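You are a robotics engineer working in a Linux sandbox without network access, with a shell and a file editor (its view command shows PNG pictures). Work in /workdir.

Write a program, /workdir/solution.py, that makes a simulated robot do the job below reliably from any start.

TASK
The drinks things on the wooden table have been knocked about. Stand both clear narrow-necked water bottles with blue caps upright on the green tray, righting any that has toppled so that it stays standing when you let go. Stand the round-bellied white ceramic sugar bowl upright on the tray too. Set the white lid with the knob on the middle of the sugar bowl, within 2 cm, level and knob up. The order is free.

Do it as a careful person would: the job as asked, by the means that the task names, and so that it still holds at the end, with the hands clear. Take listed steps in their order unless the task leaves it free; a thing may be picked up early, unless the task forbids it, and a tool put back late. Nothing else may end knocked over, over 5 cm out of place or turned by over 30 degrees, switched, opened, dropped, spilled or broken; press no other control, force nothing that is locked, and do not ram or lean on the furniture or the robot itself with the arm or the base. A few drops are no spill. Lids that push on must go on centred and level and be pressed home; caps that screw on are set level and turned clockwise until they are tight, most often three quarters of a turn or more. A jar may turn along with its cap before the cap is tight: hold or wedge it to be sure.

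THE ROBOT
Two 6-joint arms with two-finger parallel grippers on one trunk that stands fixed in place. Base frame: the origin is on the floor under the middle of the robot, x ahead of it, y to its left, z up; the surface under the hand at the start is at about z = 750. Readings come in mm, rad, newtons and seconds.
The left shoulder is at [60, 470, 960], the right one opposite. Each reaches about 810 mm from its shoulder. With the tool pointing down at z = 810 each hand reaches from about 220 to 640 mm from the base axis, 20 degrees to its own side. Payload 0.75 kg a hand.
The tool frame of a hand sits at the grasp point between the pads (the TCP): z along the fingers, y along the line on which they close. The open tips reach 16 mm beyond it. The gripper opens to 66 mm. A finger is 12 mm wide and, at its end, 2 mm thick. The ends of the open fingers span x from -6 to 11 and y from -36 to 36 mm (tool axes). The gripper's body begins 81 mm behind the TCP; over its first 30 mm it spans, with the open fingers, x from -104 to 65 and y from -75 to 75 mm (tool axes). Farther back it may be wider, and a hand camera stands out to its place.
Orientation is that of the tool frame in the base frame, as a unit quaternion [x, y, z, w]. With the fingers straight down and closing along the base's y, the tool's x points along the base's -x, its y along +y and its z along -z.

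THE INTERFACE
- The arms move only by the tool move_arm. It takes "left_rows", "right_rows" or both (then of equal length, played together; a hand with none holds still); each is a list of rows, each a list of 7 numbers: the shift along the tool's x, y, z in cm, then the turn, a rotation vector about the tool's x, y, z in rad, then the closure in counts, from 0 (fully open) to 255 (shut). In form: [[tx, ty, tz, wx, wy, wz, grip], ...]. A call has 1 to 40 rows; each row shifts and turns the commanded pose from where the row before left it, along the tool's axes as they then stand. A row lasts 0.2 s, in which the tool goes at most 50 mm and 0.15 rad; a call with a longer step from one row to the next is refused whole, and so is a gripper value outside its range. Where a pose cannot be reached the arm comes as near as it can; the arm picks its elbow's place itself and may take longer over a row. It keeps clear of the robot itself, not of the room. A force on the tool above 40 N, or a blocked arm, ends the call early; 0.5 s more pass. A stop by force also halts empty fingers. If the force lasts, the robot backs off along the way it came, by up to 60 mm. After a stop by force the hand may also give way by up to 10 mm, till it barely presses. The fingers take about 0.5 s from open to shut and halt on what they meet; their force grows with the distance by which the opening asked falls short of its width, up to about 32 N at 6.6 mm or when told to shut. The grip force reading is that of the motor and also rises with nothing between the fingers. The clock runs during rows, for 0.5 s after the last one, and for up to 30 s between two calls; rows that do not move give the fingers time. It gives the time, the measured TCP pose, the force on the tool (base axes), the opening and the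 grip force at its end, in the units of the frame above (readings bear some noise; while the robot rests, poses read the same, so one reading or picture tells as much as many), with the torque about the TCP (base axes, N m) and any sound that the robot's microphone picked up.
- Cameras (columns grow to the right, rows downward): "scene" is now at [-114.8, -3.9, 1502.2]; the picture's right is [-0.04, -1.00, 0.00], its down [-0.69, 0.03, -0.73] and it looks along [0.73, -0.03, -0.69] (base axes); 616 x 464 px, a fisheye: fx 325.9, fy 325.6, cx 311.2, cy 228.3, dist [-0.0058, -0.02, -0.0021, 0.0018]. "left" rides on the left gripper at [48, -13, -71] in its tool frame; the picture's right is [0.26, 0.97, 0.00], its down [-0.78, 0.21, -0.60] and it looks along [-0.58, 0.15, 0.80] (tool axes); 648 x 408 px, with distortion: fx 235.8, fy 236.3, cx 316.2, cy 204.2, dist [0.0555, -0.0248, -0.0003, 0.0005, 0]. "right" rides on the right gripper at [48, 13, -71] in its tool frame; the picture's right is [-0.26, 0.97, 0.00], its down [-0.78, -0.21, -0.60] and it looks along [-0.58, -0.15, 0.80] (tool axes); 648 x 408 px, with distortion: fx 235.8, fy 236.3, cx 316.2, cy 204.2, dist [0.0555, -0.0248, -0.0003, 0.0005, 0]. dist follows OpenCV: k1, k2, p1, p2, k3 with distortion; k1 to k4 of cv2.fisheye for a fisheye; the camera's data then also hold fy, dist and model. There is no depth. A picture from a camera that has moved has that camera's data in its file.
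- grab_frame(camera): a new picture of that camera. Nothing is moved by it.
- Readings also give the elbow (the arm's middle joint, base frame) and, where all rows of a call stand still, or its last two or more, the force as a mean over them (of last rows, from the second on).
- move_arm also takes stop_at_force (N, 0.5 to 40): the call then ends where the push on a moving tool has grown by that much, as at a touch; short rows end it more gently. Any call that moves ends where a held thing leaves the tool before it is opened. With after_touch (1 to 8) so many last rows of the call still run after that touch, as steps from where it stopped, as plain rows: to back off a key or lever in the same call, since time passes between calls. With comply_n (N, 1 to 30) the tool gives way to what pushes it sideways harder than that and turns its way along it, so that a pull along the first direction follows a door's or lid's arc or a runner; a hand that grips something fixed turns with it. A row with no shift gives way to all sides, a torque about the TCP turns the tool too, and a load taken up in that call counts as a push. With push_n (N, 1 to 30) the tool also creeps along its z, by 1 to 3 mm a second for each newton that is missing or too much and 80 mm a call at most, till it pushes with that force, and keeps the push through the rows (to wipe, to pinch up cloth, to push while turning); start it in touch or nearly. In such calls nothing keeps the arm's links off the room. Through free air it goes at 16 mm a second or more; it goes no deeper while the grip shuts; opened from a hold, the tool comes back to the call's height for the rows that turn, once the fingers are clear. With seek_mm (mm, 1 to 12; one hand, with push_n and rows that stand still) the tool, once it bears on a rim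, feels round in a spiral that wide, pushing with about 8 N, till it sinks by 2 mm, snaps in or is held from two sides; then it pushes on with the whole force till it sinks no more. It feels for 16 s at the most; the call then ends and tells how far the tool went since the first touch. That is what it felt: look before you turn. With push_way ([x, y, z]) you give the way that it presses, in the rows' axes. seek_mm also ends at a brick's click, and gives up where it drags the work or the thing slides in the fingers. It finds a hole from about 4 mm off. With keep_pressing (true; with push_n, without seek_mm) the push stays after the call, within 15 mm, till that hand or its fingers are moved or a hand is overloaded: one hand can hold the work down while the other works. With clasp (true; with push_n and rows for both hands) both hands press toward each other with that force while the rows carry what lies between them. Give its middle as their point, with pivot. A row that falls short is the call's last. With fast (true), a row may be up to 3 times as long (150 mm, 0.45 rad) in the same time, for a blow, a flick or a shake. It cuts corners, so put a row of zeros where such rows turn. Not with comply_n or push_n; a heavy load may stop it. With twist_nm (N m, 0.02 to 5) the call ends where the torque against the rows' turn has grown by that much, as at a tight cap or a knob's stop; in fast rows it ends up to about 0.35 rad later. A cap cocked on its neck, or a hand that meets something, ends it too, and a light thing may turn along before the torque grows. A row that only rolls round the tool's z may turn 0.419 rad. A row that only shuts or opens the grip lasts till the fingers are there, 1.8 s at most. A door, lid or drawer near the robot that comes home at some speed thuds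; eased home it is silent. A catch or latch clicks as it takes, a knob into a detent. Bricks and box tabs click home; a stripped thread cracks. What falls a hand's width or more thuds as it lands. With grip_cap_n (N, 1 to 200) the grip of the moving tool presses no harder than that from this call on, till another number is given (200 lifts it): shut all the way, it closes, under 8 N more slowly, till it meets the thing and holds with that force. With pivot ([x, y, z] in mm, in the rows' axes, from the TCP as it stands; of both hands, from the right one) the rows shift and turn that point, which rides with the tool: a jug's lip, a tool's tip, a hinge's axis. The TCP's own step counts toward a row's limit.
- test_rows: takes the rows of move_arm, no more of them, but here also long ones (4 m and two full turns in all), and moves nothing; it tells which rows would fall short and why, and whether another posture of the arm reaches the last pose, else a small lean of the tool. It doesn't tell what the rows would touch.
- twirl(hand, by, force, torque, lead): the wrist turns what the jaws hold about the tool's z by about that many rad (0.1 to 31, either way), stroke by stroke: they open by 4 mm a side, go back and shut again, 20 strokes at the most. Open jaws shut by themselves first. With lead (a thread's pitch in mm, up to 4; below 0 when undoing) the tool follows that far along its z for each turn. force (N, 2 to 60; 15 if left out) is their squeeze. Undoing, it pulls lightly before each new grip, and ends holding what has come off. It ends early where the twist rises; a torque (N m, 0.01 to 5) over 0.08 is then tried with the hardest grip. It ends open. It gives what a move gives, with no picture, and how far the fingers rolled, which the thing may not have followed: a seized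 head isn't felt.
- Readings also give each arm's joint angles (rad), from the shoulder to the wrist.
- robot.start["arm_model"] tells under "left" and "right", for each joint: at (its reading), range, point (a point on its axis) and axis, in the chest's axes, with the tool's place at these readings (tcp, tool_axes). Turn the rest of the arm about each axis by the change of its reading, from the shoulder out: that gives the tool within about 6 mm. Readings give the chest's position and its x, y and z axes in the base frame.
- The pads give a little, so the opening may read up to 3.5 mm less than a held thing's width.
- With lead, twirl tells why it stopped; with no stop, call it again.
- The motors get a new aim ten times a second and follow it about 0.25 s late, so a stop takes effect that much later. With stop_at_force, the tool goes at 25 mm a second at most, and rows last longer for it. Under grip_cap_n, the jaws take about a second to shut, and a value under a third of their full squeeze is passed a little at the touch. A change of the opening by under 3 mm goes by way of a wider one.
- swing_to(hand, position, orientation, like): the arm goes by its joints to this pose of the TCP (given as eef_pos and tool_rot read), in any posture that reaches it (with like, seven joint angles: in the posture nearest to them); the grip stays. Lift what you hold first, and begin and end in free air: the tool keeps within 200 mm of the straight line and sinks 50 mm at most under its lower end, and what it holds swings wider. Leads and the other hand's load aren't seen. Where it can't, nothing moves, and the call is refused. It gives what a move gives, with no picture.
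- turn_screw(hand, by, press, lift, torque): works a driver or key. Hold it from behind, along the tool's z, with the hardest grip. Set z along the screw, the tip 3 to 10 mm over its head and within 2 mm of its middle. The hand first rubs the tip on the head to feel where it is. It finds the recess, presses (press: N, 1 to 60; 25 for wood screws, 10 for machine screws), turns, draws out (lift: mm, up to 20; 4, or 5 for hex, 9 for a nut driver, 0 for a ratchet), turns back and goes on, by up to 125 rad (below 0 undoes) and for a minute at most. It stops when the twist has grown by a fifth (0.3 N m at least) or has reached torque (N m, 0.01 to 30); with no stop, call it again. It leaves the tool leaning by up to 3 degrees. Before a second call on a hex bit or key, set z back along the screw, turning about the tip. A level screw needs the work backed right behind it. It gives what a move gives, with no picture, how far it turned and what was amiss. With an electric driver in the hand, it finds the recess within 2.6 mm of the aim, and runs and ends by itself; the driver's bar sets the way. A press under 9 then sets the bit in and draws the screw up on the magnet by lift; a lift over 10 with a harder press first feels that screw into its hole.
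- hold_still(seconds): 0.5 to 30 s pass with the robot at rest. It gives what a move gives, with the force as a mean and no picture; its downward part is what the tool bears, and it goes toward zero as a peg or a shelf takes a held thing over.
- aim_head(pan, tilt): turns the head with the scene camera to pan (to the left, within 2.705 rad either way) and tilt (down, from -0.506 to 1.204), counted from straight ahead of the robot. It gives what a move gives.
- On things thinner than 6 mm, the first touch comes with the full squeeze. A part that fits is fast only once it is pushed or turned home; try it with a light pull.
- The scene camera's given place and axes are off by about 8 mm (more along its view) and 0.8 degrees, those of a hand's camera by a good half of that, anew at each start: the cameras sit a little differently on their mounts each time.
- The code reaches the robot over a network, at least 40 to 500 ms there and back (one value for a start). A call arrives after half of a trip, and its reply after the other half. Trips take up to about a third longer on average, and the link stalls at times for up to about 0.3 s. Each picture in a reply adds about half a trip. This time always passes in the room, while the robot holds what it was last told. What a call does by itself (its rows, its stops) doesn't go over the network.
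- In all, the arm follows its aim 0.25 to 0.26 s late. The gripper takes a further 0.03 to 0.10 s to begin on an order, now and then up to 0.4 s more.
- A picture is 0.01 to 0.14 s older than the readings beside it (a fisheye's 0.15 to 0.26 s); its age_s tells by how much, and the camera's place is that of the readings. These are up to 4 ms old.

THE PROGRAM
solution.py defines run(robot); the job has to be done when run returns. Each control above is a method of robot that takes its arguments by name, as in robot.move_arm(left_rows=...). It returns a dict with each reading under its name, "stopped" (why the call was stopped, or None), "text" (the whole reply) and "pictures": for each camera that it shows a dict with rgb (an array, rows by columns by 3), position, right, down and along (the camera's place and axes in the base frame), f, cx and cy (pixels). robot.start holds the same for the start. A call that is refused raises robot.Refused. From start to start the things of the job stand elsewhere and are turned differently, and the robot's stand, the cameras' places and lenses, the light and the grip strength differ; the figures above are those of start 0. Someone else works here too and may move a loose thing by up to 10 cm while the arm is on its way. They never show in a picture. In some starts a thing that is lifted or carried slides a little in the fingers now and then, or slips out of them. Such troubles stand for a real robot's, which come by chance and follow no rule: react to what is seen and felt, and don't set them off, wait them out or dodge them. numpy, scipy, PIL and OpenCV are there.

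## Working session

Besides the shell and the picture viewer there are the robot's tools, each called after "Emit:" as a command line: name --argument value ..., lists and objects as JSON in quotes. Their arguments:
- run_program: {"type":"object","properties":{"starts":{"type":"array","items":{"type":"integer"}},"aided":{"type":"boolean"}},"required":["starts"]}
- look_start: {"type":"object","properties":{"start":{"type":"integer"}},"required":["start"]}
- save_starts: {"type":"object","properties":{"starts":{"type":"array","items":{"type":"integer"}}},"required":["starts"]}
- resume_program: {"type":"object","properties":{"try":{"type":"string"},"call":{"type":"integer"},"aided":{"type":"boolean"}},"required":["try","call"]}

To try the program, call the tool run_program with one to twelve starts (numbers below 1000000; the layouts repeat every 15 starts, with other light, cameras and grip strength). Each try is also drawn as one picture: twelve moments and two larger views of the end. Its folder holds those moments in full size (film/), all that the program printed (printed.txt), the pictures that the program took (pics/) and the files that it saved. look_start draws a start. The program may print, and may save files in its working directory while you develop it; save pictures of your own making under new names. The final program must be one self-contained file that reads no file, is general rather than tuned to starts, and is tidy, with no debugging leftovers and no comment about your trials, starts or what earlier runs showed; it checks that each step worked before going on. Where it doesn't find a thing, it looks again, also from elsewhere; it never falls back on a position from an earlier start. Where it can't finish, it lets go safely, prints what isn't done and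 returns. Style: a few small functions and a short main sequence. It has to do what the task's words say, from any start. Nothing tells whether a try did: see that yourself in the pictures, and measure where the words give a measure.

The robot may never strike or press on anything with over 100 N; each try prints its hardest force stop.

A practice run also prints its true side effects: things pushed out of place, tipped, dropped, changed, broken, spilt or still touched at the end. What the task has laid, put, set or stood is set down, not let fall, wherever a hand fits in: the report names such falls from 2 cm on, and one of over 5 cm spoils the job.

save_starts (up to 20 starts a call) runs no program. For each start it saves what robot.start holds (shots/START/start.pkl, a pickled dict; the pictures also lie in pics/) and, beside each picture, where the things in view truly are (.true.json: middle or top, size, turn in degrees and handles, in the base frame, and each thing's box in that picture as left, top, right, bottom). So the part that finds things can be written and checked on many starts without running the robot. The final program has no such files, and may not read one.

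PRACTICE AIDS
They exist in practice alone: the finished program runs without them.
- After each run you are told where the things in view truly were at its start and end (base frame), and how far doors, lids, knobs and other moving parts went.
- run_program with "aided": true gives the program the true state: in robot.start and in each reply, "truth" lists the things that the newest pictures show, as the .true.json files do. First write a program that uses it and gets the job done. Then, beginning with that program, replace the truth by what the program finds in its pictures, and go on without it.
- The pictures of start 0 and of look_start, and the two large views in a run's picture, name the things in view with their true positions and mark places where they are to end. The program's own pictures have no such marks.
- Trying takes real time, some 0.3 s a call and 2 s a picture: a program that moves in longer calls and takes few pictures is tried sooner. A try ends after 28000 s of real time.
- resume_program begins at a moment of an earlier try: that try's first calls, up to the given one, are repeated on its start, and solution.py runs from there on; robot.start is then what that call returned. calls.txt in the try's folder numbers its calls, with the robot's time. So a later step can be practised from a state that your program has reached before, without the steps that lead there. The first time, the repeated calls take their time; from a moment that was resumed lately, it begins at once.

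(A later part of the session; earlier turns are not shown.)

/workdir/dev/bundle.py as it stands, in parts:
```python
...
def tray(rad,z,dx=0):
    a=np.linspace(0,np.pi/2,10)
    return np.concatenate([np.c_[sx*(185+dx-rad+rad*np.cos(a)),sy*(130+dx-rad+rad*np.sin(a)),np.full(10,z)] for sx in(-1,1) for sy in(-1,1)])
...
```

Emit:
run_program --starts '[712,713,714,715,716,717,718,719,720,727,728,729]'

```text
start 712: the program ran to its end; ended at 835 s after 401 calls; force stops 0; side effects: none; picture: runs/035_start712/film.png
truly, at the start (base frame, mm): water bottle middle [390.0, -50.0, 782.0], turned 1.0 degrees; canteen tray top [674.0, 204.0, 754.0], turned 90.0 degrees; water bottle middle [270.0, -234.0, 856.0], turned 84.0 degrees; sugar bowl middle [320.0, 309.0, 782.0], turned 112.0 degrees; sugar bowl lid middle [401.0, 98.0, 768.0], turned -90.0 degrees; lid middle [270.0, -234.0, 960.0], turned 84.0 degrees; lid middle [393.0, -153.0, 782.0], turned 1.0 degrees; paper cup middle [320.0, 540.0, 805.0], turned -110.0 degrees; cup lid middle [528.0, -190.0, 765.0], turned -68.0 degrees; cup lid middle [528.0, -190.0, 759.0], turned 75.0 degrees; cup lid middle [531.0, -252.0, 782.0], turned -161.0 degrees; paper cup middle [300.0, 700.0, 805.0], turned -90.0 degrees
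truly, at the end (base frame, mm): water bottle middle [715.0, 326.0, 860.0], turned 106.0 degrees; canteen tray top [674.0, 204.0, 754.0], turned 90.0 degrees; water bottle middle [616.0, 200.0, 860.0], turned 129.0 degrees; sugar bowl middle [604.0, 332.0, 786.0], turned 122.0 degrees; sugar bowl lid middle [604.0, 332.0, 830.0], turned -62.0 degrees; paper cup middle [320.0, 540.0, 805.0], turned -110.0 degrees; small basket lid middle [550.0, 746.0, 1036.0], turned -88.0 degrees; small lidded basket middle [550.0, 746.0, 992.0], turned -88.0 degrees; paper cup middle [300.0, 700.0, 805.0], turned -90.0 degrees; medium basket lid middle [550.0, 738.0, 948.0], turned -94.0 degrees; cup lid middle [528.0, -485.0, 765.0], turned -110.0 degrees; cup lid middle [528.0, -485.0, 759.0], turned -83.0 degrees; medium lidded basket middle [550.0, 738.0, 898.0], turned -94.0 degrees; cup lid middle [557.0, -578.0, 782.0], turned -75.0 degrees; lid middle [616.0, 200.0, 964.0], turned 129.0 degrees
truly, parts that move: near box clip turns from 0 (shut) to 100 (open) degrees: -0 at the start, -0 to -0 on the way, -0 at the end
Trying again: the bowl is not where it was

start 713: the program ran to its end; ended at 839 s after 398 calls; force stops 0; side effects: none; picture: runs/035_start713/film.png
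truly, at the start (base frame, mm): water bottle middle [390.0, 0.0, 782.0], turned 1.0 degrees; canteen tray top [708.0, 190.0, 754.0], turned 4.0 degrees; water bottle middle [264.0, -202.0, 856.0], turned -99.0 degrees; sugar bowl middle [312.0, 398.0, 782.0], turned 140.0 degrees; sugar bowl lid middle [401.0, 148.0, 768.0], turned -90.0 degrees; lid middle [264.0, -202.0, 960.0], turned -99.0 degrees; lid middle [393.0, -103.0, 782.0], turned 1.0 degrees; paper cup middle [320.0, 590.0, 805.0], turned -110.0 degrees; cup lid middle [528.0, -140.0, 765.0], turned -68.0 degrees; cup lid middle [528.0, -140.0, 759.0], turned 75.0 degrees; cup lid middle [531.0, -202.0, 782.0], turned -161.0 degrees; near box clip middle [674.0, 652.0, 911.0], turned to -0.0 degrees (shut 0.0, open 100.0); cup lid middle [528.0, -235.0, 759.0], turned 123.0 degrees; cup lid middle [617.0, -166.0, 771.0], turned -166.0 degrees; cup lid middle [659.0, -83.0, 765.0], turned -143.0 degrees; cup lid middle [632.0, -224.0, 799.0], turned -157.0 degrees
truly, at the end (base frame, mm): water bottle middle [606.0, 132.0, 860.0], turned 88.0 degrees; canteen tray top [708.0, 190.0, 754.0], turned 4.0 degrees; water bottle middle [719.0, 251.0, 860.0], turned -44.0 degrees; sugar bowl middle [576.0, 243.0, 786.0], turned 153.0 degrees; sugar bowl lid middle [577.0, 243.0, 830.0], turned -72.0 degrees; paper cup middle [320.0, 590.0, 805.0], turned -110.0 degrees; small basket lid middle [550.0, 796.0, 1036.0], turned -88.0 degrees; small lidded basket middle [550.0, 796.0, 992.0], turned -88.0 degrees; paper cup middle [300.0, 750.0, 805.0], turned -90.0 degrees; medium basket lid middle [550.0, 788.0, 948.0], turned -94.0 degrees; cup lid middle [528.0, -435.0, 765.0], turned -110.0 degrees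; cup lid middle [557.0, -528.0, 782.0], turned -75.0 degrees; cup lid middle [528.0, -435.0, 759.0], turned -83.0 degrees
truly, parts that move: near box clip turns from 0 (shut) to 100 (open) degrees: -0 at the start, -0 to -0 on the way, -0 at the end
Trying again: the bowl is not where it was

start 714: the program ran to its end; ended at 643 s after 334 calls; force stops 0; side effects: none; picture: runs/035_start714/film.png
truly, at the start (base frame, mm): water bottle middle [340.0, 0.0, 782.0], turned 1.0 degrees; canteen tray top [678.0, 219.0, 754.0], turned -173.0 degrees; water bottle middle [272.0, -43.0, 856.0], turned -72.0 degrees; sugar bowl middle [274.0, 359.0, 782.0], turned -7.0 degrees; sugar bowl lid middle [351.0, 148.0, 768.0], turned -90.0 degrees; lid middle [272.0, -43.0, 960.0], turned -72.0 degrees; lid middle [343.0, -103.0, 782.0], turned 1.0 degrees; paper cup middle [270.0, 590.0, 805.0], turned -110.0 degrees; cup lid middle [478.0, -140.0, 765.0], turned -68.0 degrees; cup lid middle [478.0, -140.0, 759.0], turned 75.0 degrees; cup lid middle [481.0, -202.0, 782.0], turned -161.0 degrees; cup lid middle [478.0, -235.0, 759.0], turned 123.0 degrees; cup lid middle [567.0, -166.0, 771.0], turned -166.0 degrees; cup lid middle [609.0, -83.0, 765.0], turned -143.0 degrees; cup lid middle [609.0, -83.0, 759.0], turned 141.0 degrees; cup lid middle [582.0, -224.0, 799.0], turned -157.0 degrees
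truly, at the end (base frame, mm): water bottle middle [596.0, 141.0, 860.0], turned 84.0 degrees; canteen tray top [678.0, 219.0, 754.0], turned -173.0 degrees; water bottle middle [695.0, 292.0, 860.0], turned -18.0 degrees; sugar bowl middle [551.0, 269.0, 786.0], turned 19.0 degrees; sugar bowl lid middle [552.0, 269.0, 830.0], turned -67.0 degrees; paper cup middle [270.0, 590.0, 805.0], turned -110.0 degrees; small basket lid middle [500.0, 796.0, 1036.0], turned -88.0 degrees; small lidded basket middle [500.0, 796.0, 992.0], turned -88.0 degrees; cup lid middle [478.0, -435.0, 765.0], turned -110.0 degrees; cup lid middle [507.0, -528.0, 782.0], turned -75.0 degrees; cup lid middle [478.0, -435.0, 759.0], turned -83.0 degrees; medium basket lid middle [500.0, 788.0, 948.0], turned -94.0 degrees; cup lid middle [478.0, -551.0, 759.0], turned -41.0 degrees; cup lid middle [560.0, -460.0, 801.0], turned -154.0 degrees; near box clip middle [624.0, 652.0, 911.0], turned to -0.0 degrees (shut 0.0, open 100.0); paper cup middle [250.0, 750.0, 805.0], turned -90.0 degrees
truly, parts that move: near box clip turns from 0 (shut) to 100 (open) degrees: -0 at the start, -0 to -0 on the way, -0 at the end
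Trying again: the bowl is not where it was

start 715: the program ran to its end; ended at 743 s after 373 calls; force stops 0; side effects: none; picture: runs/035_start715/film.png
truly, at the start (base frame, mm): water bottle middle [343.0, -49.0, 782.0], turned 2.0 degrees; canteen tray top [664.0, 148.0, 754.0], turned -7.0 degrees; water bottle middle [318.0, -188.0, 856.0], turned -96.0 degrees; sugar bowl middle [315.0, 279.0, 782.0], turned 28.0 degrees; sugar bowl lid middle [351.0, 98.0, 768.0], turned -90.0 degrees; lid middle [318.0, -188.0, 960.0], turned -96.0 degrees; lid middle [347.0, -153.0, 782.0], turned 2.0 degrees; cup lid middle [478.0, -190.0, 765.0], turned -68.0 degrees; cup lid middle [478.0, -190.0, 759.0], turned 75.0 degrees; cup lid middle [481.0, -252.0, 782.0], turned -161.0 degrees; cup lid middle [567.0, -216.0, 771.0], turned -166.0 degrees; cup lid middle [478.0, -285.0, 759.0], turned 123.0 degrees; cup lid middle [609.0, -133.0, 765.0], turned -143.0 degrees; cup lid middle [609.0, -133.0, 759.0], turned 141.0 degrees; cup lid middle [582.0, -274.0, 799.0], turned -157.0 degrees; cup lid middle [590.0, -238.0, 759.0], turned -179.0 degrees
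truly, at the end (base frame, mm): water bottle middle [533.0, 98.0, 860.0], turned 74.0 degrees; canteen tray top [664.0, 148.0, 754.0], turned -7.0 degrees; water bottle middle [688.0, 204.0, 860.0], turned -44.0 degrees; sugar bowl middle [555.0, 227.0, 786.0], turned 34.0 degrees; sugar bowl lid middle [555.0, 227.0, 830.0], turned -67.0 degrees; paper cup middle [270.0, 540.0, 805.0], turned -110.0 degrees; small basket lid middle [500.0, 746.0, 1036.0], turned -88.0 degrees; small lidded basket middle [500.0, 746.0, 992.0], turned -88.0 degrees; medium basket lid middle [500.0, 738.0, 948.0], turned -94.0 degrees; paper cup middle [250.0, 700.0, 805.0], turned -90.0 degrees; cup lid middle [478.0, -485.0, 765.0], turned -110.0 degrees; cup lid middle [478.0, -485.0, 759.0], turned -83.0 degrees; medium lidded basket middle [500.0, 738.0, 898.0], turned -94.0 degrees; cup lid middle [507.0, -578.0, 782.0], turned -75.0 degrees; cup lid middle [560.0, -510.0, 801.0], turned -154.0 degrees; near box clip middle [624.0, 602.0, 911.0], turned to -0.0 degrees (shut 0.0, open 100.0)
truly, parts that move: near box clip turns from 0 (shut) to 100 (open) degrees: -0 at the start, -0 to -0 on the way, -0 at the end

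start 716: the program ran to its end; ended at 817 s after 418 calls; force stops 0; side effects: none; picture: runs/035_start716/film.png
truly, at the start (base frame, mm): water bottle middle [416.0, -50.0, 782.0], turned -170.0 degrees; canteen tray top [714.0, 215.0, 754.0], turned -176.0 degrees; water bottle middle [366.0, -139.0, 856.0], turned 165.0 degrees; sugar bowl middle [300.0, 385.0, 782.0], turned -44.0 degrees; sugar bowl lid middle [401.0, 100.0, 768.0], turned -91.0 degrees; lid middle [366.0, -139.0, 960.0], turned 165.0 degrees; lid middle [435.0, -152.0, 782.0], turned -170.0 degrees; paper cup middle [320.0, 540.0, 805.0], turned -110.0 degrees; near box clip middle [674.0, 602.0, 911.0], turned to -0.0 degrees (shut 0.0, open 100.0); cup lid middle [528.0, -190.0, 765.0], turned -68.0 degrees; cup lid middle [528.0, -190.0, 759.0], turned 75.0 degrees; cup lid middle [531.0, -252.0, 782.0], turned -161.0 degrees; small basket lid middle [550.0, 746.0, 1036.0], turned -88.0 degrees; canteen tray middle [714.0, 215.0, 761.0], turned -176.0 degrees; medium basket lid middle [550.0, 738.0, 948.0], turned -94.0 degrees; small lidded basket middle [550.0, 746.0, 992.0], turned -88.0 degrees
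truly, at the end (base frame, mm): water bottle middle [598.0, 132.0, 860.0], turned 67.0 degrees; canteen tray top [714.0, 215.0, 754.0], turned -176.0 degrees; water bottle middle [728.0, 260.0, 860.0], turned -137.0 degrees; sugar bowl middle [594.0, 268.0, 786.0], turned -44.0 degrees; sugar bowl lid middle [595.0, 268.0, 830.0], turned -66.0 degrees; paper cup middle [320.0, 540.0, 805.0], turned -110.0 degrees; small basket lid middle [550.0, 746.0, 1036.0], turned -88.0 degrees; small lidded basket middle [550.0, 746.0, 992.0], turned -88.0 degrees; paper cup middle [300.0, 700.0, 805.0], turned -90.0 degrees; medium basket lid middle [550.0, 738.0, 948.0], turned -94.0 degrees; cup lid middle [528.0, -485.0, 765.0], turned -110.0 degrees; cup lid middle [528.0, -485.0, 759.0], turned -83.0 degrees; medium lidded basket middle [550.0, 738.0, 898.0], turned -94.0 degrees; cup lid middle [557.0, -578.0, 782.0], turned -75.0 degrees
truly, parts that move: near box clip turns from 0 (shut) to 100 (open) degrees: -0 at the start, -0 to -0 on the way, -0 at the end
Trying again: the lid is not in the left hand

start 717: the program ran to its end; ended at 952 s after 442 calls; force stops 0; side effects: none; picture: runs/035_start717/film.png
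truly, at the start (base frame, mm): water bottle middle [347.0, -49.0, 781.0], turned 3.0 degrees; canteen tray top [660.0, 206.0, 754.0], turned -105.0 degrees; water bottle middle [305.0, -133.0, 856.0], turned -105.0 degrees; sugar bowl middle [274.0, 417.0, 782.0], turned 68.0 degrees; sugar bowl lid middle [351.0, 98.0, 768.0], turned -90.0 degrees; lid middle [305.0, -133.0, 960.0], turned -105.0 degrees; lid middle [352.0, -153.0, 781.0], turned 3.0 degrees; paper cup middle [270.0, 540.0, 805.0], turned -110.0 degrees; cup lid middle [478.0, -190.0, 765.0], turned -68.0 degrees; cup lid middle [478.0, -190.0, 759.0], turned 75.0 degrees; cup lid middle [481.0, -252.0, 782.0], turned -161.0 degrees; near box clip middle [624.0, 602.0, 911.0], turned to -0.0 degrees (shut 0.0, open 100.0); cup lid middle [609.0, -133.0, 765.0], turned -143.0 degrees; cup lid middle [567.0, -216.0, 771.0], turned -166.0 degrees; cup lid middle [478.0, -285.0, 759.0], turned 123.0 degrees; cup lid middle [609.0, -133.0, 759.0], turned 141.0 degrees
truly, at the end (base frame, mm): water bottle middle [714.0, 331.0, 860.0], turned 73.0 degrees; canteen tray top [660.0, 206.0, 754.0], turned -105.0 degrees; water bottle middle [593.0, 210.0, 860.0], turned -60.0 degrees; sugar bowl middle [627.0, 343.0, 786.0], turned 77.0 degrees; sugar bowl lid middle [628.0, 343.0, 830.0], turned -56.0 degrees; paper cup middle [270.0, 540.0, 805.0], turned -110.0 degrees; small basket lid middle [500.0, 746.0, 1036.0], turned -88.0 degrees; small lidded basket middle [500.0, 746.0, 992.0], turned -88.0 degrees; medium basket lid middle [500.0, 738.0, 948.0], turned -94.0 degrees; cup lid middle [478.0, -485.0, 765.0], turned -110.0 degrees; cup lid middle [478.0, -485.0, 759.0], turned -83.0 degrees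; paper cup middle [250.0, 700.0, 805.0], turned -90.0 degrees; medium lidded basket middle [500.0, 738.0, 898.0], turned -94.0 degrees; cup lid middle [507.0, -578.0, 782.0], turned -75.0 degrees; cup lid middle [560.0, -510.0, 801.0], turned -154.0 degrees; lid middle [593.0, 210.0, 964.0], turned -60.0 degrees
truly, parts that move: near box clip turns from 0 (shut) to 100 (open) degrees: -0 at the start, -0 to -0 on the way, -0 at the end

start 718: the program ran to its end; ended at 714 s after 354 calls; force stops 0; side effects: none; picture: runs/035_start718/film.png
truly, at the start (base frame, mm): water bottle middle [340.0, 0.0, 782.0], turned 1.0 degrees; canteen tray top [591.0, 245.0, 754.0], turned -89.0 degrees; water bottle middle [300.0, -200.0, 856.0], turned 179.0 degrees; sugar bowl middle [282.0, 337.0, 782.0], turned 120.0 degrees; sugar bowl lid middle [351.0, 148.0, 768.0], turned -90.0 degrees; lid middle [300.0, -200.0, 960.0], turned 179.0 degrees; lid middle [343.0, -103.0, 782.0], turned 1.0 degrees; cup lid middle [478.0, -140.0, 765.0], turned -68.0 degrees; cup lid middle [478.0, -140.0, 759.0], turned 75.0 degrees; cup lid middle [481.0, -202.0, 782.0], turned -161.0 degrees; paper cup middle [270.0, 590.0, 805.0], turned -110.0 degrees; cup lid middle [478.0, -235.0, 759.0], turned 123.0 degrees; cup lid middle [567.0, -166.0, 771.0], turned -166.0 degrees; cup lid middle [609.0, -83.0, 765.0], turned -143.0 degrees; cup lid middle [609.0, -83.0, 759.0], turned 141.0 degrees; cup lid middle [582.0, -224.0, 799.0], turned -157.0 degrees
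truly, at the end (base frame, mm): water bottle middle [535.0, 218.0, 860.0], turned 101.0 degrees; canteen tray top [591.0, 245.0, 754.0], turned -89.0 degrees; water bottle middle [664.0, 373.0, 860.0], turned -111.0 degrees; sugar bowl middle [524.0, 359.0, 786.0], turned 138.0 degrees; sugar bowl lid middle [524.0, 359.0, 830.0], turned -58.0 degrees; paper cup middle [270.0, 590.0, 805.0], turned -110.0 degrees; lid middle [535.0, 218.0, 964.0], turned 101.0 degrees; small basket lid middle [500.0, 796.0, 1036.0], turned -88.0 degrees; small lidded basket middle [500.0, 796.0, 992.0], turned -88.0 degrees; cup lid middle [478.0, -435.0, 765.0], turned -110.0 degrees; lid middle [664.0, 373.0, 964.0], turned -111.0 degrees; cup lid middle [507.0, -528.0, 782.0], turned -75.0 degrees; cup lid middle [478.0, -435.0, 759.0], turned -83.0 degrees; medium basket lid middle [500.0, 788.0, 948.0], turned -94.0 degrees; cup lid middle [478.0, -551.0, 759.0], turned -41.0 degrees; cup lid middle [560.0, -460.0, 801.0], turned -154.0 degrees
truly, parts that move: near box clip turns from 0 (shut) to 100 (open) degrees: -0 at the start, -0 to -0 on the way, -0 at the end

start 719: the program ran to its end; ended at 723 s after 375 calls; force stops 0; side effects: none; picture: runs/035_start719/film.png
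truly, at the start (base frame, mm): water bottle middle [340.0, -100.0, 782.0], turned 1.0 degrees; canteen tray top [691.0, 201.0, 754.0], turned -1.0 degrees; water bottle middle [298.0, -360.0, 856.0], turned -89.0 degrees; sugar bowl middle [303.0, 251.0, 782.0], turned 120.0 degrees; sugar bowl lid middle [351.0, 48.0, 768.0], turned -90.0 degrees; lid middle [343.0, -203.0, 782.0], turned 1.0 degrees; lid middle [298.0, -360.0, 960.0], turned -89.0 degrees; cup lid middle [478.0, -240.0, 765.0], turned -68.0 degrees; cup lid middle [478.0, -240.0, 759.0], turned 75.0 degrees; cup lid middle [481.0, -302.0, 782.0], turned -161.0 degrees; cup lid middle [567.0, -266.0, 771.0], turned -166.0 degrees; cup lid middle [478.0, -335.0, 759.0], turned 123.0 degrees; cup lid middle [609.0, -183.0, 765.0], turned -143.0 degrees; cup lid middle [609.0, -183.0, 759.0], turned 141.0 degrees; cup lid middle [582.0, -324.0, 799.0], turned -157.0 degrees; cup lid middle [590.0, -288.0, 759.0], turned -179.0 degrees
truly, at the end (base frame, mm): water bottle middle [574.0, 135.0, 860.0], turned 71.0 degrees; canteen tray top [691.0, 201.0, 754.0], turned -1.0 degrees; water bottle middle [712.0, 262.0, 860.0], turned -7.0 degrees; sugar bowl middle [574.0, 264.0, 786.0], turned 133.0 degrees; sugar bowl lid middle [575.0, 264.0, 830.0], turned -64.0 degrees; small basket lid middle [500.0, 696.0, 1036.0], turned -88.0 degrees; paper cup middle [270.0, 490.0, 805.0], turned -110.0 degrees; small lidded basket middle [500.0, 696.0, 992.0], turned -88.0 degrees; medium basket lid middle [500.0, 688.0, 948.0], turned -94.0 degrees; paper cup middle [250.0, 650.0, 805.0], turned -90.0 degrees; medium lidded basket middle [500.0, 688.0, 898.0], turned -94.0 degrees; near box clip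 middle [624.0, 552.0, 911.0], turned to -0.0 degrees (shut 0.0, open 100.0); cup lid middle [478.0, -535.0, 765.0], turned -110.0 degrees; large basket lid middle [500.0, 680.0, 849.0], turned -87.0 degrees; cup lid middle [478.0, -535.0, 759.0], turned -83.0 degrees; cup lid middle [560.0, -560.0, 801.0], turned -154.0 degrees
truly, parts that move: near box clip turns from 0 (shut) to 100 (open) degrees: -0 at the start, -0 to -0 on the way, -0 at the end

start 720: the program ran to its end; ended at 704 s after 367 calls; force stops 0; side effects: none; picture: runs/035_start720/film.png
truly, at the start (base frame, mm): water bottle middle [340.0, -50.0, 782.0], turned 1.0 degrees; canteen tray top [702.0, 209.0, 754.0], turned 96.0 degrees; water bottle middle [314.0, -265.0, 856.0], turned 145.0 degrees; sugar bowl middle [409.0, 275.0, 782.0], turned -71.0 degrees; sugar bowl lid middle [351.0, 98.0, 768.0], turned -90.0 degrees; lid middle [314.0, -265.0, 960.0], turned 145.0 degrees; lid middle [343.0, -153.0, 782.0], turned 1.0 degrees; cup lid middle [478.0, -190.0, 765.0], turned -68.0 degrees; cup lid middle [478.0, -190.0, 759.0], turned 75.0 degrees; cup lid middle [481.0, -252.0, 782.0], turned -161.0 degrees; cup lid middle [567.0, -216.0, 771.0], turned -166.0 degrees; cup lid middle [478.0, -285.0, 759.0], turned 123.0 degrees; cup lid middle [609.0, -133.0, 765.0], turned -143.0 degrees; cup lid middle [609.0, -133.0, 759.0], turned 141.0 degrees; cup lid middle [582.0, -274.0, 799.0], turned -157.0 degrees; cup lid middle [590.0, -238.0, 759.0], turned -179.0 degrees
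truly, at the end (base frame, mm): water bottle middle [751.0, 324.0, 860.0], turned 124.0 degrees; canteen tray top [702.0, 209.0, 754.0], turned 96.0 degrees; water bottle middle [643.0, 185.0, 860.0], turned -157.0 degrees; sugar bowl middle [625.0, 320.0, 786.0], turned -61.0 degrees; sugar bowl lid middle [626.0, 320.0, 830.0], turned -54.0 degrees; paper cup middle [270.0, 540.0, 805.0], turned -110.0 degrees; small basket lid middle [500.0, 746.0, 1036.0], turned -88.0 degrees; small lidded basket middle [500.0, 746.0, 992.0], turned -88.0 degrees; medium basket lid middle [500.0, 738.0, 948.0], turned -94.0 degrees; cup lid middle [478.0, -485.0, 765.0], turned -110.0 degrees; paper cup middle [250.0, 700.0, 805.0], turned -90.0 degrees; cup lid middle [478.0, -485.0, 759.0], turned -83.0 degrees; cup lid middle [507.0, -578.0, 782.0], turned -75.0 degrees; medium lidded basket middle [500.0, 738.0, 898.0], turned -94.0 degrees; cup lid middle [560.0, -510.0, 801.0], turned -154.0 degrees; near box clip middle [624.0, 602.0, 911.0], turned to -0.0 degrees (shut 0.0, open 100.0)
truly, parts that move: near box clip turns from 0 (shut) to 100 (open) degrees: -0 at the start, -0 to -0 on the way, -0 at the end

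start 727: the program ran to its end; ended at 709 s after 360 calls; force stops 0; side effects: none; picture: runs/035_start727/film.png
truly, at the start (base frame, mm): water bottle middle [390.0, -50.0, 782.0], turned 1.0 degrees; canteen tray top [674.0, 204.0, 754.0], turned 90.0 degrees; water bottle middle [270.0, -234.0, 856.0], turned 84.0 degrees; sugar bowl middle [320.0, 309.0, 782.0], turned 112.0 degrees; sugar bowl lid middle [401.0, 98.0, 768.0], turned -90.0 degrees; lid middle [270.0, -234.0, 960.0], turned 84.0 degrees; lid middle [393.0, -153.0, 782.0], turned 1.0 degrees; cup lid middle [528.0, -190.0, 765.0], turned -68.0 degrees; cup lid middle [528.0, -190.0, 759.0], turned 75.0 degrees; cup lid middle [531.0, -252.0, 782.0], turned -161.0 degrees; cup lid middle [528.0, -285.0, 759.0], turned 123.0 degrees; cup lid middle [617.0, -216.0, 771.0], turned -166.0 degrees; cup lid middle [659.0, -133.0, 765.0], turned -143.0 degrees; cup lid middle [659.0, -133.0, 759.0], turned 141.0 degrees; paper cup middle [320.0, 540.0, 805.0], turned -110.0 degrees; cup lid middle [632.0, -274.0, 799.0], turned -157.0 degrees
truly, at the end (base frame, mm): water bottle middle [738.0, 330.0, 860.0], turned 108.0 degrees; canteen tray top [674.0, 204.0, 754.0], turned 90.0 degrees; water bottle middle [613.0, 188.0, 860.0], turned 131.0 degrees; sugar bowl middle [605.0, 332.0, 786.0], turned 125.0 degrees; sugar bowl lid middle [606.0, 332.0, 830.0], turned -57.0 degrees; paper cup middle [320.0, 540.0, 805.0], turned -110.0 degrees; small basket lid middle [550.0, 746.0, 1036.0], turned -88.0 degrees; small lidded basket middle [550.0, 746.0, 992.0], turned -88.0 degrees; paper cup middle [300.0, 700.0, 805.0], turned -90.0 degrees; medium basket lid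 middle [550.0, 738.0, 948.0], turned -94.0 degrees; cup lid middle [528.0, -485.0, 765.0], turned -110.0 degrees; cup lid middle [528.0, -485.0, 759.0], turned -83.0 degrees; medium lidded basket middle [550.0, 738.0, 898.0], turned -94.0 degrees; cup lid middle [557.0, -578.0, 782.0], turned -75.0 degrees
truly, parts that move: near box clip turns from 0 (shut) to 100 (open) degrees: -0 at the start, -0 to -0 on the way, -0 at the end

start 728: the program ran to its end; ended at 714 s after 354 calls; force stops 0; side effects: none; picture: runs/035_start728/film.png
truly, at the start (base frame, mm): water bottle middle [390.0, 0.0, 782.0], turned 1.0 degrees; canteen tray top [708.0, 190.0, 754.0], turned 4.0 degrees; water bottle middle [264.0, -202.0, 856.0], turned -99.0 degrees; sugar bowl middle [312.0, 398.0, 782.0], turned 140.0 degrees; sugar bowl lid middle [401.0, 148.0, 768.0], turned -90.0 degrees; lid middle [264.0, -202.0, 960.0], turned -99.0 degrees; lid middle [393.0, -103.0, 782.0], turned 1.0 degrees; cup lid middle [528.0, -140.0, 765.0], turned -68.0 degrees; cup lid middle [528.0, -140.0, 759.0], turned 75.0 degrees; cup lid middle [531.0, -202.0, 782.0], turned -161.0 degrees; cup lid middle [528.0, -235.0, 759.0], turned 123.0 degrees; cup lid middle [617.0, -166.0, 771.0], turned -166.0 degrees; cup lid middle [659.0, -83.0, 765.0], turned -143.0 degrees; cup lid middle [659.0, -83.0, 759.0], turned 141.0 degrees; cup lid middle [632.0, -224.0, 799.0], turned -157.0 degrees; cup lid middle [640.0, -188.0, 759.0], turned -179.0 degrees
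truly, at the end (base frame, mm): water bottle middle [585.0, 112.0, 860.0], turned 88.0 degrees; canteen tray top [708.0, 190.0, 754.0], turned 4.0 degrees; water bottle middle [715.0, 265.0, 860.0], turned -39.0 degrees; sugar bowl middle [579.0, 254.0, 786.0], turned 128.0 degrees; sugar bowl lid middle [580.0, 254.0, 830.0], turned -70.0 degrees; paper cup middle [320.0, 590.0, 805.0], turned -110.0 degrees; small basket lid middle [550.0, 796.0, 1036.0], turned -88.0 degrees; cup lid middle [528.0, -435.0, 765.0], turned -110.0 degrees; paper cup middle [300.0, 750.0, 805.0], turned -90.0 degrees; small lidded basket middle [550.0, 796.0, 992.0], turned -88.0 degrees; cup lid middle [557.0, -528.0, 782.0], turned -75.0 degrees; cup lid middle [528.0, -435.0, 759.0], turned -83.0 degrees; cup lid middle [528.0, -551.0, 759.0], turned -41.0 degrees; medium basket lid middle [550.0, 788.0, 948.0], turned -94.0 degrees
truly, parts that move: near box clip turns from 0 (shut) to 100 (open) degrees: -0 at the start, -0 to -0 on the way, -0 at the end

start 729: the program ran to its end; ended at 592 s after 314 calls; force stops 0; side effects: none; picture: runs/035_start729/film.png
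truly, at the start (base frame, mm): water bottle middle [340.0, 0.0, 782.0], turned 1.0 degrees; canteen tray top [678.0, 219.0, 754.0], turned -173.0 degrees; water bottle middle [272.0, -43.0, 856.0], turned -72.0 degrees; sugar bowl middle [274.0, 359.0, 782.0], turned -7.0 degrees; sugar bowl lid middle [351.0, 148.0, 768.0], turned -90.0 degrees; lid middle [272.0, -43.0, 960.0], turned -72.0 degrees; lid middle [343.0, -103.0, 782.0], turned 1.0 degrees; cup lid middle [478.0, -140.0, 765.0], turned -68.0 degrees; cup lid middle [478.0, -140.0, 759.0], turned 75.0 degrees; cup lid middle [481.0, -202.0, 782.0], turned -161.0 degrees; paper cup middle [270.0, 590.0, 805.0], turned -110.0 degrees; cup lid middle [478.0, -235.0, 759.0], turned 123.0 degrees; cup lid middle [567.0, -166.0, 771.0], turned -166.0 degrees; cup lid middle [609.0, -83.0, 765.0], turned -143.0 degrees; small basket lid middle [500.0, 796.0, 1036.0], turned -88.0 degrees; near box clip middle [624.0, 652.0, 911.0], turned to -0.0 degrees (shut 0.0, open 100.0)
truly, at the end (base frame, mm): water bottle middle [561.0, 137.0, 860.0], turned 90.0 degrees; canteen tray top [678.0, 219.0, 754.0], turned -172.0 degrees; water bottle middle [689.0, 294.0, 860.0], turned -20.0 degrees; sugar bowl middle [545.0, 272.0, 786.0], turned -8.0 degrees; sugar bowl lid middle [546.0, 272.0, 830.0], turned -67.0 degrees; paper cup middle [270.0, 590.0, 805.0], turned -110.0 degrees; small basket lid middle [500.0, 796.0, 1036.0], turned -88.0 degrees; cup lid middle [478.0, -435.0, 765.0], turned -110.0 degrees; cup lid middle [507.0, -528.0, 782.0], turned -75.0 degrees; small lidded basket middle [500.0, 796.0, 992.0], turned -88.0 degrees; cup lid middle [478.0, -435.0, 759.0], turned -83.0 degrees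; cup lid middle [478.0, -551.0, 759.0], turned -41.0 degrees; cup lid middle [560.0, -460.0, 801.0], turned -154.0 degrees; medium basket lid middle [500.0, 788.0, 948.0], turned -94.0 degrees; near box clip middle [624.0, 652.0, 911.0], turned to -0.0 degrees (shut 0.0, open 100.0); cup lid middle [558.0, -406.0, 783.0], turned 76.0 degrees
truly, parts that move: near box clip turns from 0 (shut) to 100 (open) degrees: -0 at the start, -0 to -0 on the way, -0 at the end
```

```bash
cd /workdir && wc -l runs/034_start700/calls.txt && head -5 runs/034_start700/calls.txt | cut -c1-400 && ls runs/034_start700/pics | head -80
```

```text
428 runs/034_start700/calls.txt
1 1.4 s move_arm
2 10.2 s move_arm
3 11.5 s move_arm
4 14.8 s move_arm
5 23.5 s move_arm
000_left.json
000_left.png
000_right.json
000_right.png
000_scene.json
000_scene.png
011_scene.json
011_scene.png
015_left.json
015_left.png
020_left.json
020_left.png
028_left.json
028_left.png
037_right.json
037_right.png
042_right.json
042_right.png
050_right.json
050_right.png
057_scene.json
057_scene.png
067_left.json
067_left.png
070_left.json
070_left.png
076_scene.json
076_scene.png
083_left.json
083_left.png
085_left.json
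085_left.png
096_left.json
096_left.png
111_left.json
111_left.png
113_left.json
113_left.png
116_left.json
116_left.png
118_left.json
118_left.png
120_left.json
120_left.png
122_left.json
122_left.png
124_left.json
124_left.png
126_left.json
126_left.png
129_left.json
129_left.png
131_scene.json
131_scene.png
151_scene.json
151_scene.png
158_left.json
158_left.png
162_left.json
162_left.png
164_left.json
164_left.png
179_left.json
179_left.png
193_left.json
193_left.png
200_scene.json
200_scene.png
207_right.json
207_right.png
210_right.json
210_right.png
213_right.json
213_right.png
233_scene.json
233_scene.png
253_scene.json
253_scene.png
268_left.json
268_left.png
```

```bash
cd /workdir && md5sum solution.py runs/035_start716/solution.py && python3 - <<'E'
import numpy as np
# start: tray(x,y,deg), bottle, bottle, bowl, lid   (true end places from the reports)
R={712:((674,204,90),(715,326),(616,200),(604,332),(604,332)),
713:((708,190,4),(606,132),(719,251),(576,243),(577,243)),
714:((678,219,-173),(596,141),(695,292),(551,269),(552,269)),
715:((664,148,-7),(533,98),(688,204),(555,227),(555,227)),
716:((714,215,-176),(598,132),(728,260),(594,268),(595,268)),
717:((660,206,-105),(714,331),(593,210),(627,343),(628,343)),
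718:((591,245,-89),(535,218),(664,373),(524,359),(524,359)),
719:((691,201,-1),(574,135),(712,262),(574,264),(575,264)),
720:((702,209,96),(751,324),(643,185),(625,320),(626,320)),
727:((674,204,90),(738,330),(613,188),(605,332),(606,332)),
728:((708,190,4),(585,112),(715,265),(579,254),(580,254)),
729:((678,219,-172),(561,137),(689,294),(545,272),(546,272))}
for s,(t,a,b,c,l) in R.items():
    th=np.radians(t[2]);M=np.array([[np.cos(th),np.sin(th)],[-np.sin(th),np.cos(th)]])
    ins=[round(min(np.array([215,160])-abs(M@(np.array(p)-t[:2])))) for p in (a,b,c)]
    gap=min(np.hypot(*(np.array(p)-c))-32-44.5 for p in (a,b))
    print(s,'middles inside tray edge',ins,'lid off',round(np.hypot(*(np.array(l)-c)),1),'gap bottle-bowl',round(gap))
E
ls runs/035_start716/pics | grep png | tr '\n' ' '; echo; ls runs/034_start700/pics | grep png | tr '\n' ' '
```

```text
72026d45ecbe98521966d9aa993c30eb  solution.py
72026d45ecbe98521966d9aa993c30eb  runs/035_start716/solution.py
712 middles inside tray edge [93, 102, 87] lid off 0.0 gap bottle-bowl 35
713 middles inside tray edge [109, 100, 87] lid off 1.0 gap bottle-bowl 38
714 middles inside tray edge [93, 90, 95] lid off 1.0 gap bottle-bowl 59
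715 middles inside tray edge [91, 101, 95] lid off 0.0 gap bottle-bowl 54
716 middles inside tray edge [85, 116, 99] lid off 1.0 gap bottle-bowl 58
717 middles inside tray edge [80, 94, 91] lid off 1.0 gap bottle-bowl 11
718 middles inside tray edge [104, 85, 95] lid off 0.0 gap bottle-bowl 64
719 middles inside tray edge [92, 99, 97] lid off 1.0 gap bottle-bowl 52
720 middles inside tray edge [99, 99, 95] lid off 1.0 gap bottle-bowl 50
727 middles inside tray edge [89, 99, 87] lid off 1.0 gap bottle-bowl 57
728 middles inside tray edge [87, 86, 87] lid off 1.0 gap bottle-bowl 60
729 middles inside tray edge [88, 87, 89] lid off 1.0 gap bottle-bowl 59
000_left.png 000_right.png 000_scene.png 011_scene.png 015_left.png 020_left.png 028_left.png 037_right.png 042_right.png 050_right.png 057_scene.png 061_right.png 070_left.png 073_left.png 076_left.png 085_left.png 087_left.png 090_left.png 092_left.png 094_left.png 096_left.png 098_left.png 101_left.png 103_left.png 105_left.png 107_left.png 109_scene.png 130_scene.png 133_right.png 145_left.png 147_left.png 158_left.png 167_scene.png 170_right.png 188_left.png 190_left.png 192_left.png 204_left.png 222_left.png 228_scene.png 231_right.png 241_right.png 246_right.png 248_right.png 265_scene.png 284_scene.png 293_left.png 295_left.png 299_left.png 325_scene.png 342_scene.png 354_right.png 361_right.png 364_right.png 383_scene.png 385_scene.png 404_scene.png 410_left.png 419_left.png 423_left.png 441_scene.png 459_scene.png 
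000_left.png 000_right.png 000_scene.png 011_scene.png 015_left.png 020_left.png 028_left.png 037_right.png 042_right.png 050_right.png 057_scene.png 067_left.png 070_left.png 076_scene.png 083_left.png 085_left.png 096_left.png 111_left.png 113_left.png 116_left.png 118_left.png 120_left.png 122_left.png 124_left.png 126_left.png 129_left.png 131_scene.png 151_scene.png 158_left.png 162_left.png 164_left.png 179_left.png 193_left.png 200_scene.png 207_right.png 210_right.png 213_right.png 233_scene.png 253_scene.png 268_left.png 272_left.png 279_left.png 301_scene.png 320_scene.png 329_right.png 334_right.png 336_right.png 348_scene.png 363_right.png 366_right.png 368_right.png 388_scene.png 390_scene.png 411_scene.png 422_left.png 429_left.png 432_left.png 450_scene.png 468_scene.png 
```

View /workdir/runs/035_start716/film.png

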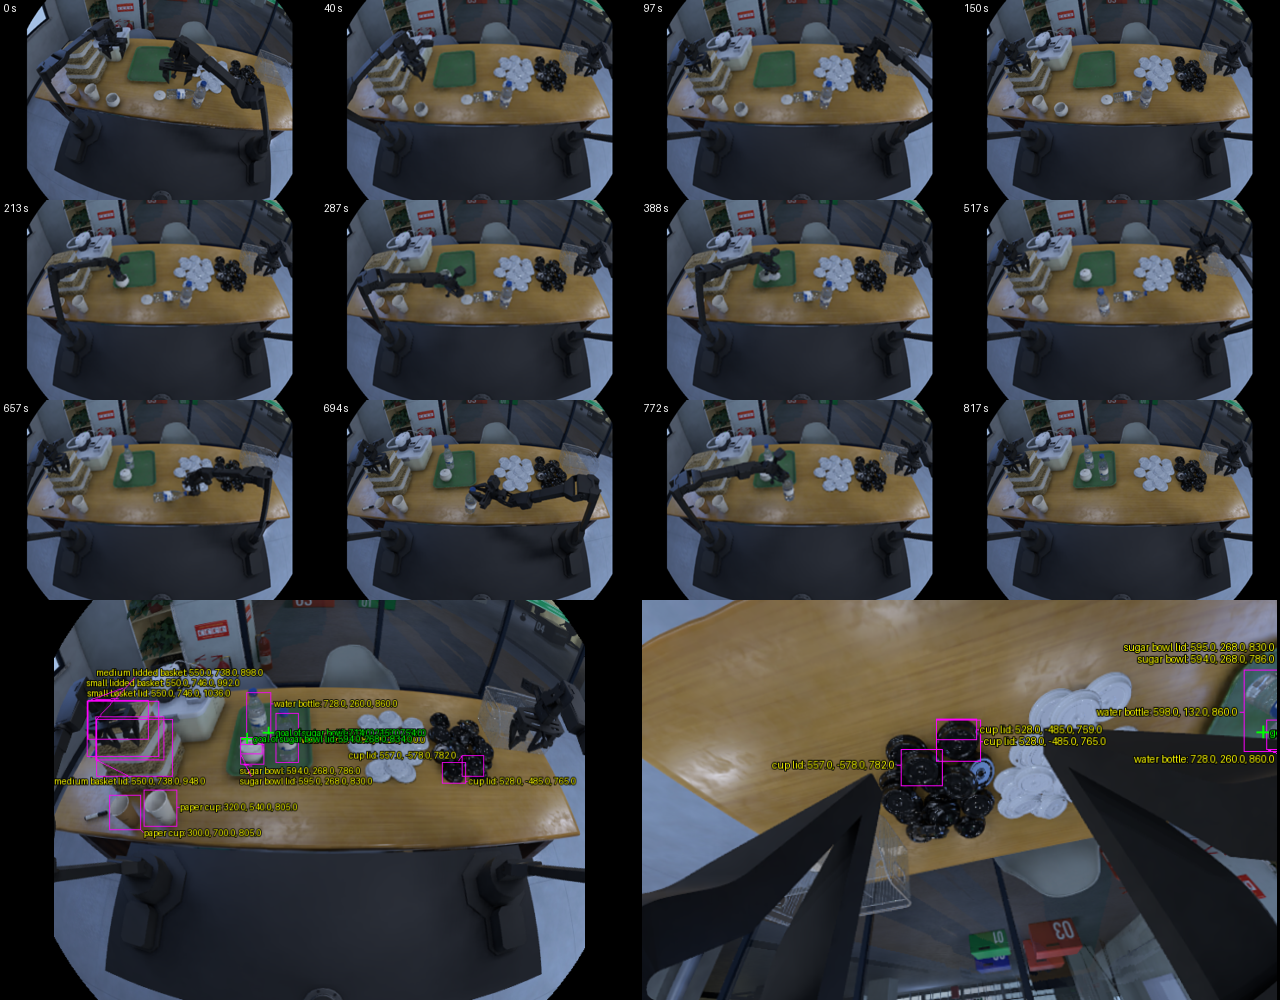

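View /workdir/runs/035_start717/film.png

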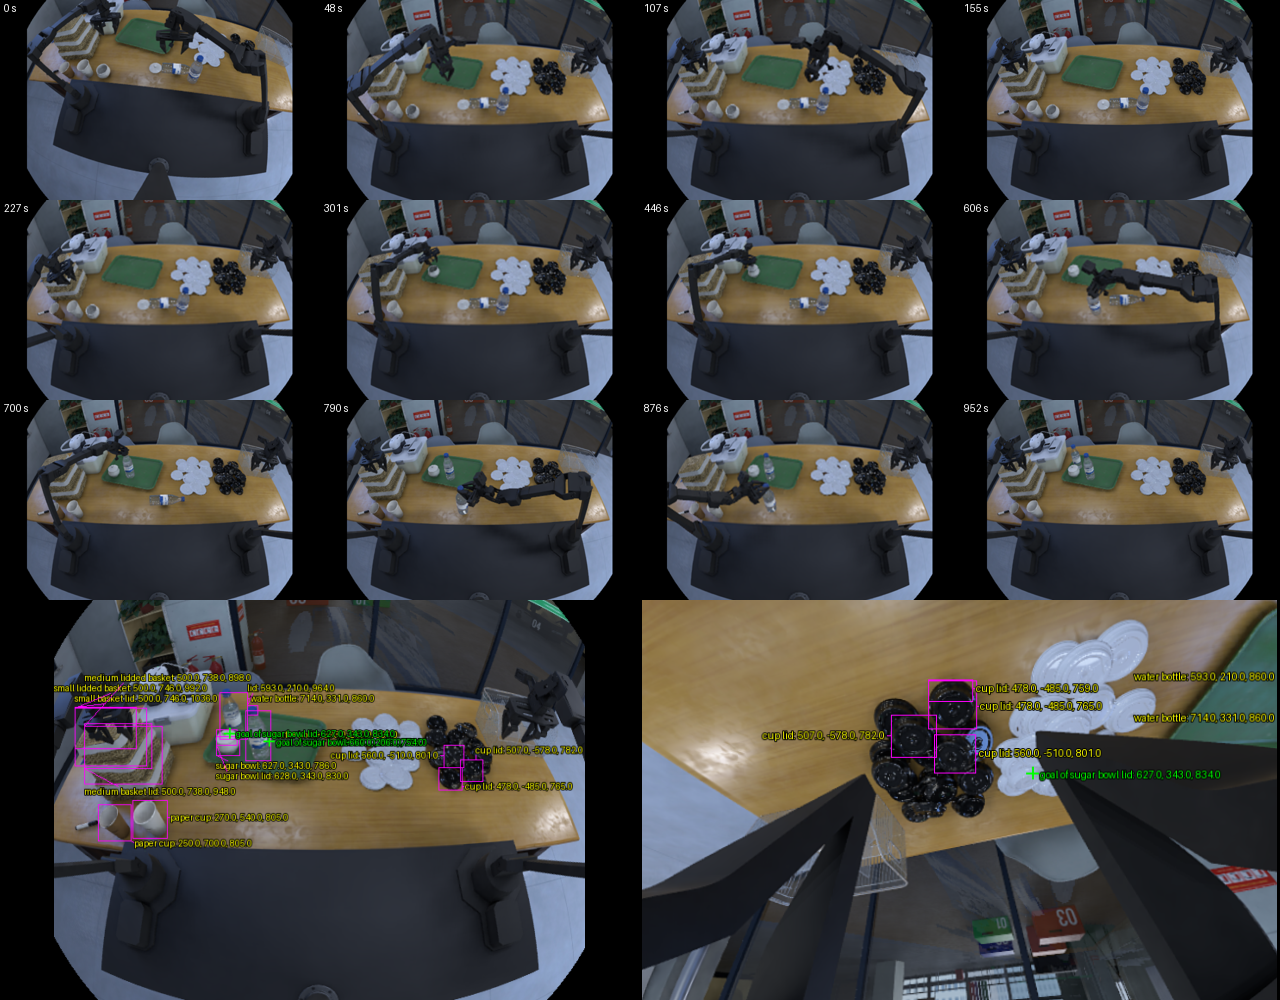

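```bash
cd /workdir && python3 - <<'E'
from PIL import Image, ImageDraw
def sheet(run,names,out):
    W,H=520,380
    s=Image.new('RGB',(W*3,H*2))
    for k,n in enumerate(names):
        im=Image.open(f'runs/{run}/pics/{n}.png').convert('RGB')
        if 'scene' in n: im=im.crop((130,90,450,324))
        im=im.resize((W,H)); ImageDraw.Draw(im).text((5,5),run+' '+n,fill='yellow')
        s.paste(im,(k%3*W,k//3*H))
    s.save(out)
sheet('035_start716',['130_scene','145_left','147_left','158_left','167_scene','192_left'],'dev/inc716.png')
sheet('034_start700',['320_scene','329_right','334_right','336_right','348_scene','368_right'],'dev/inc700.png')
E
sed -n '150,168p' runs/035_start716/calls.txt; echo; sed -n '300,325p' runs/034_start700/calls.txt
```

```text
150 357.6 s move_arm
151 362.0 s move_arm
152 363.0 s move_arm
153 364.0 s move_arm
154 365.0 s move_arm
155 366.0 s move_arm
156 367.0 s move_arm
157 368.0 s move_arm
158 368.1 s grab_frame
159 370.6 s move_arm
160 370.7 s grab_frame
161 372.8 s move_arm
162 372.9 s grab_frame
163 373.9 s move_arm
164 374.9 s move_arm
165 376.6 s move_arm
166 377.6 s move_arm
167 378.6 s move_arm
168 380.2 s move_arm

300 611.2 s grab_frame
301 612.5 s move_arm
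302 613.6 s move_arm
303 614.7 s move_arm
304 615.8 s move_arm
305 616.9 s move_arm
306 618.0 s move_arm
307 620.4 s move_arm
308 622.4 s move_arm
309 624.6 s move_arm
310 625.4 s move_arm
311 626.6 s aim_head
312 626.8 s grab_frame
313 634.3 s move_arm
314 643.1 s move_arm
315 648.5 s move_arm
316 650.3 s move_arm
317 659.0 s move_arm
318 664.9 s move_arm
319 670.0 s move_arm
320 671.1 s move_arm
321 672.1 s move_arm
322 673.2 s move_arm
323 674.4 s move_arm
324 675.5 s move_arm
325 676.8 s move_arm
```

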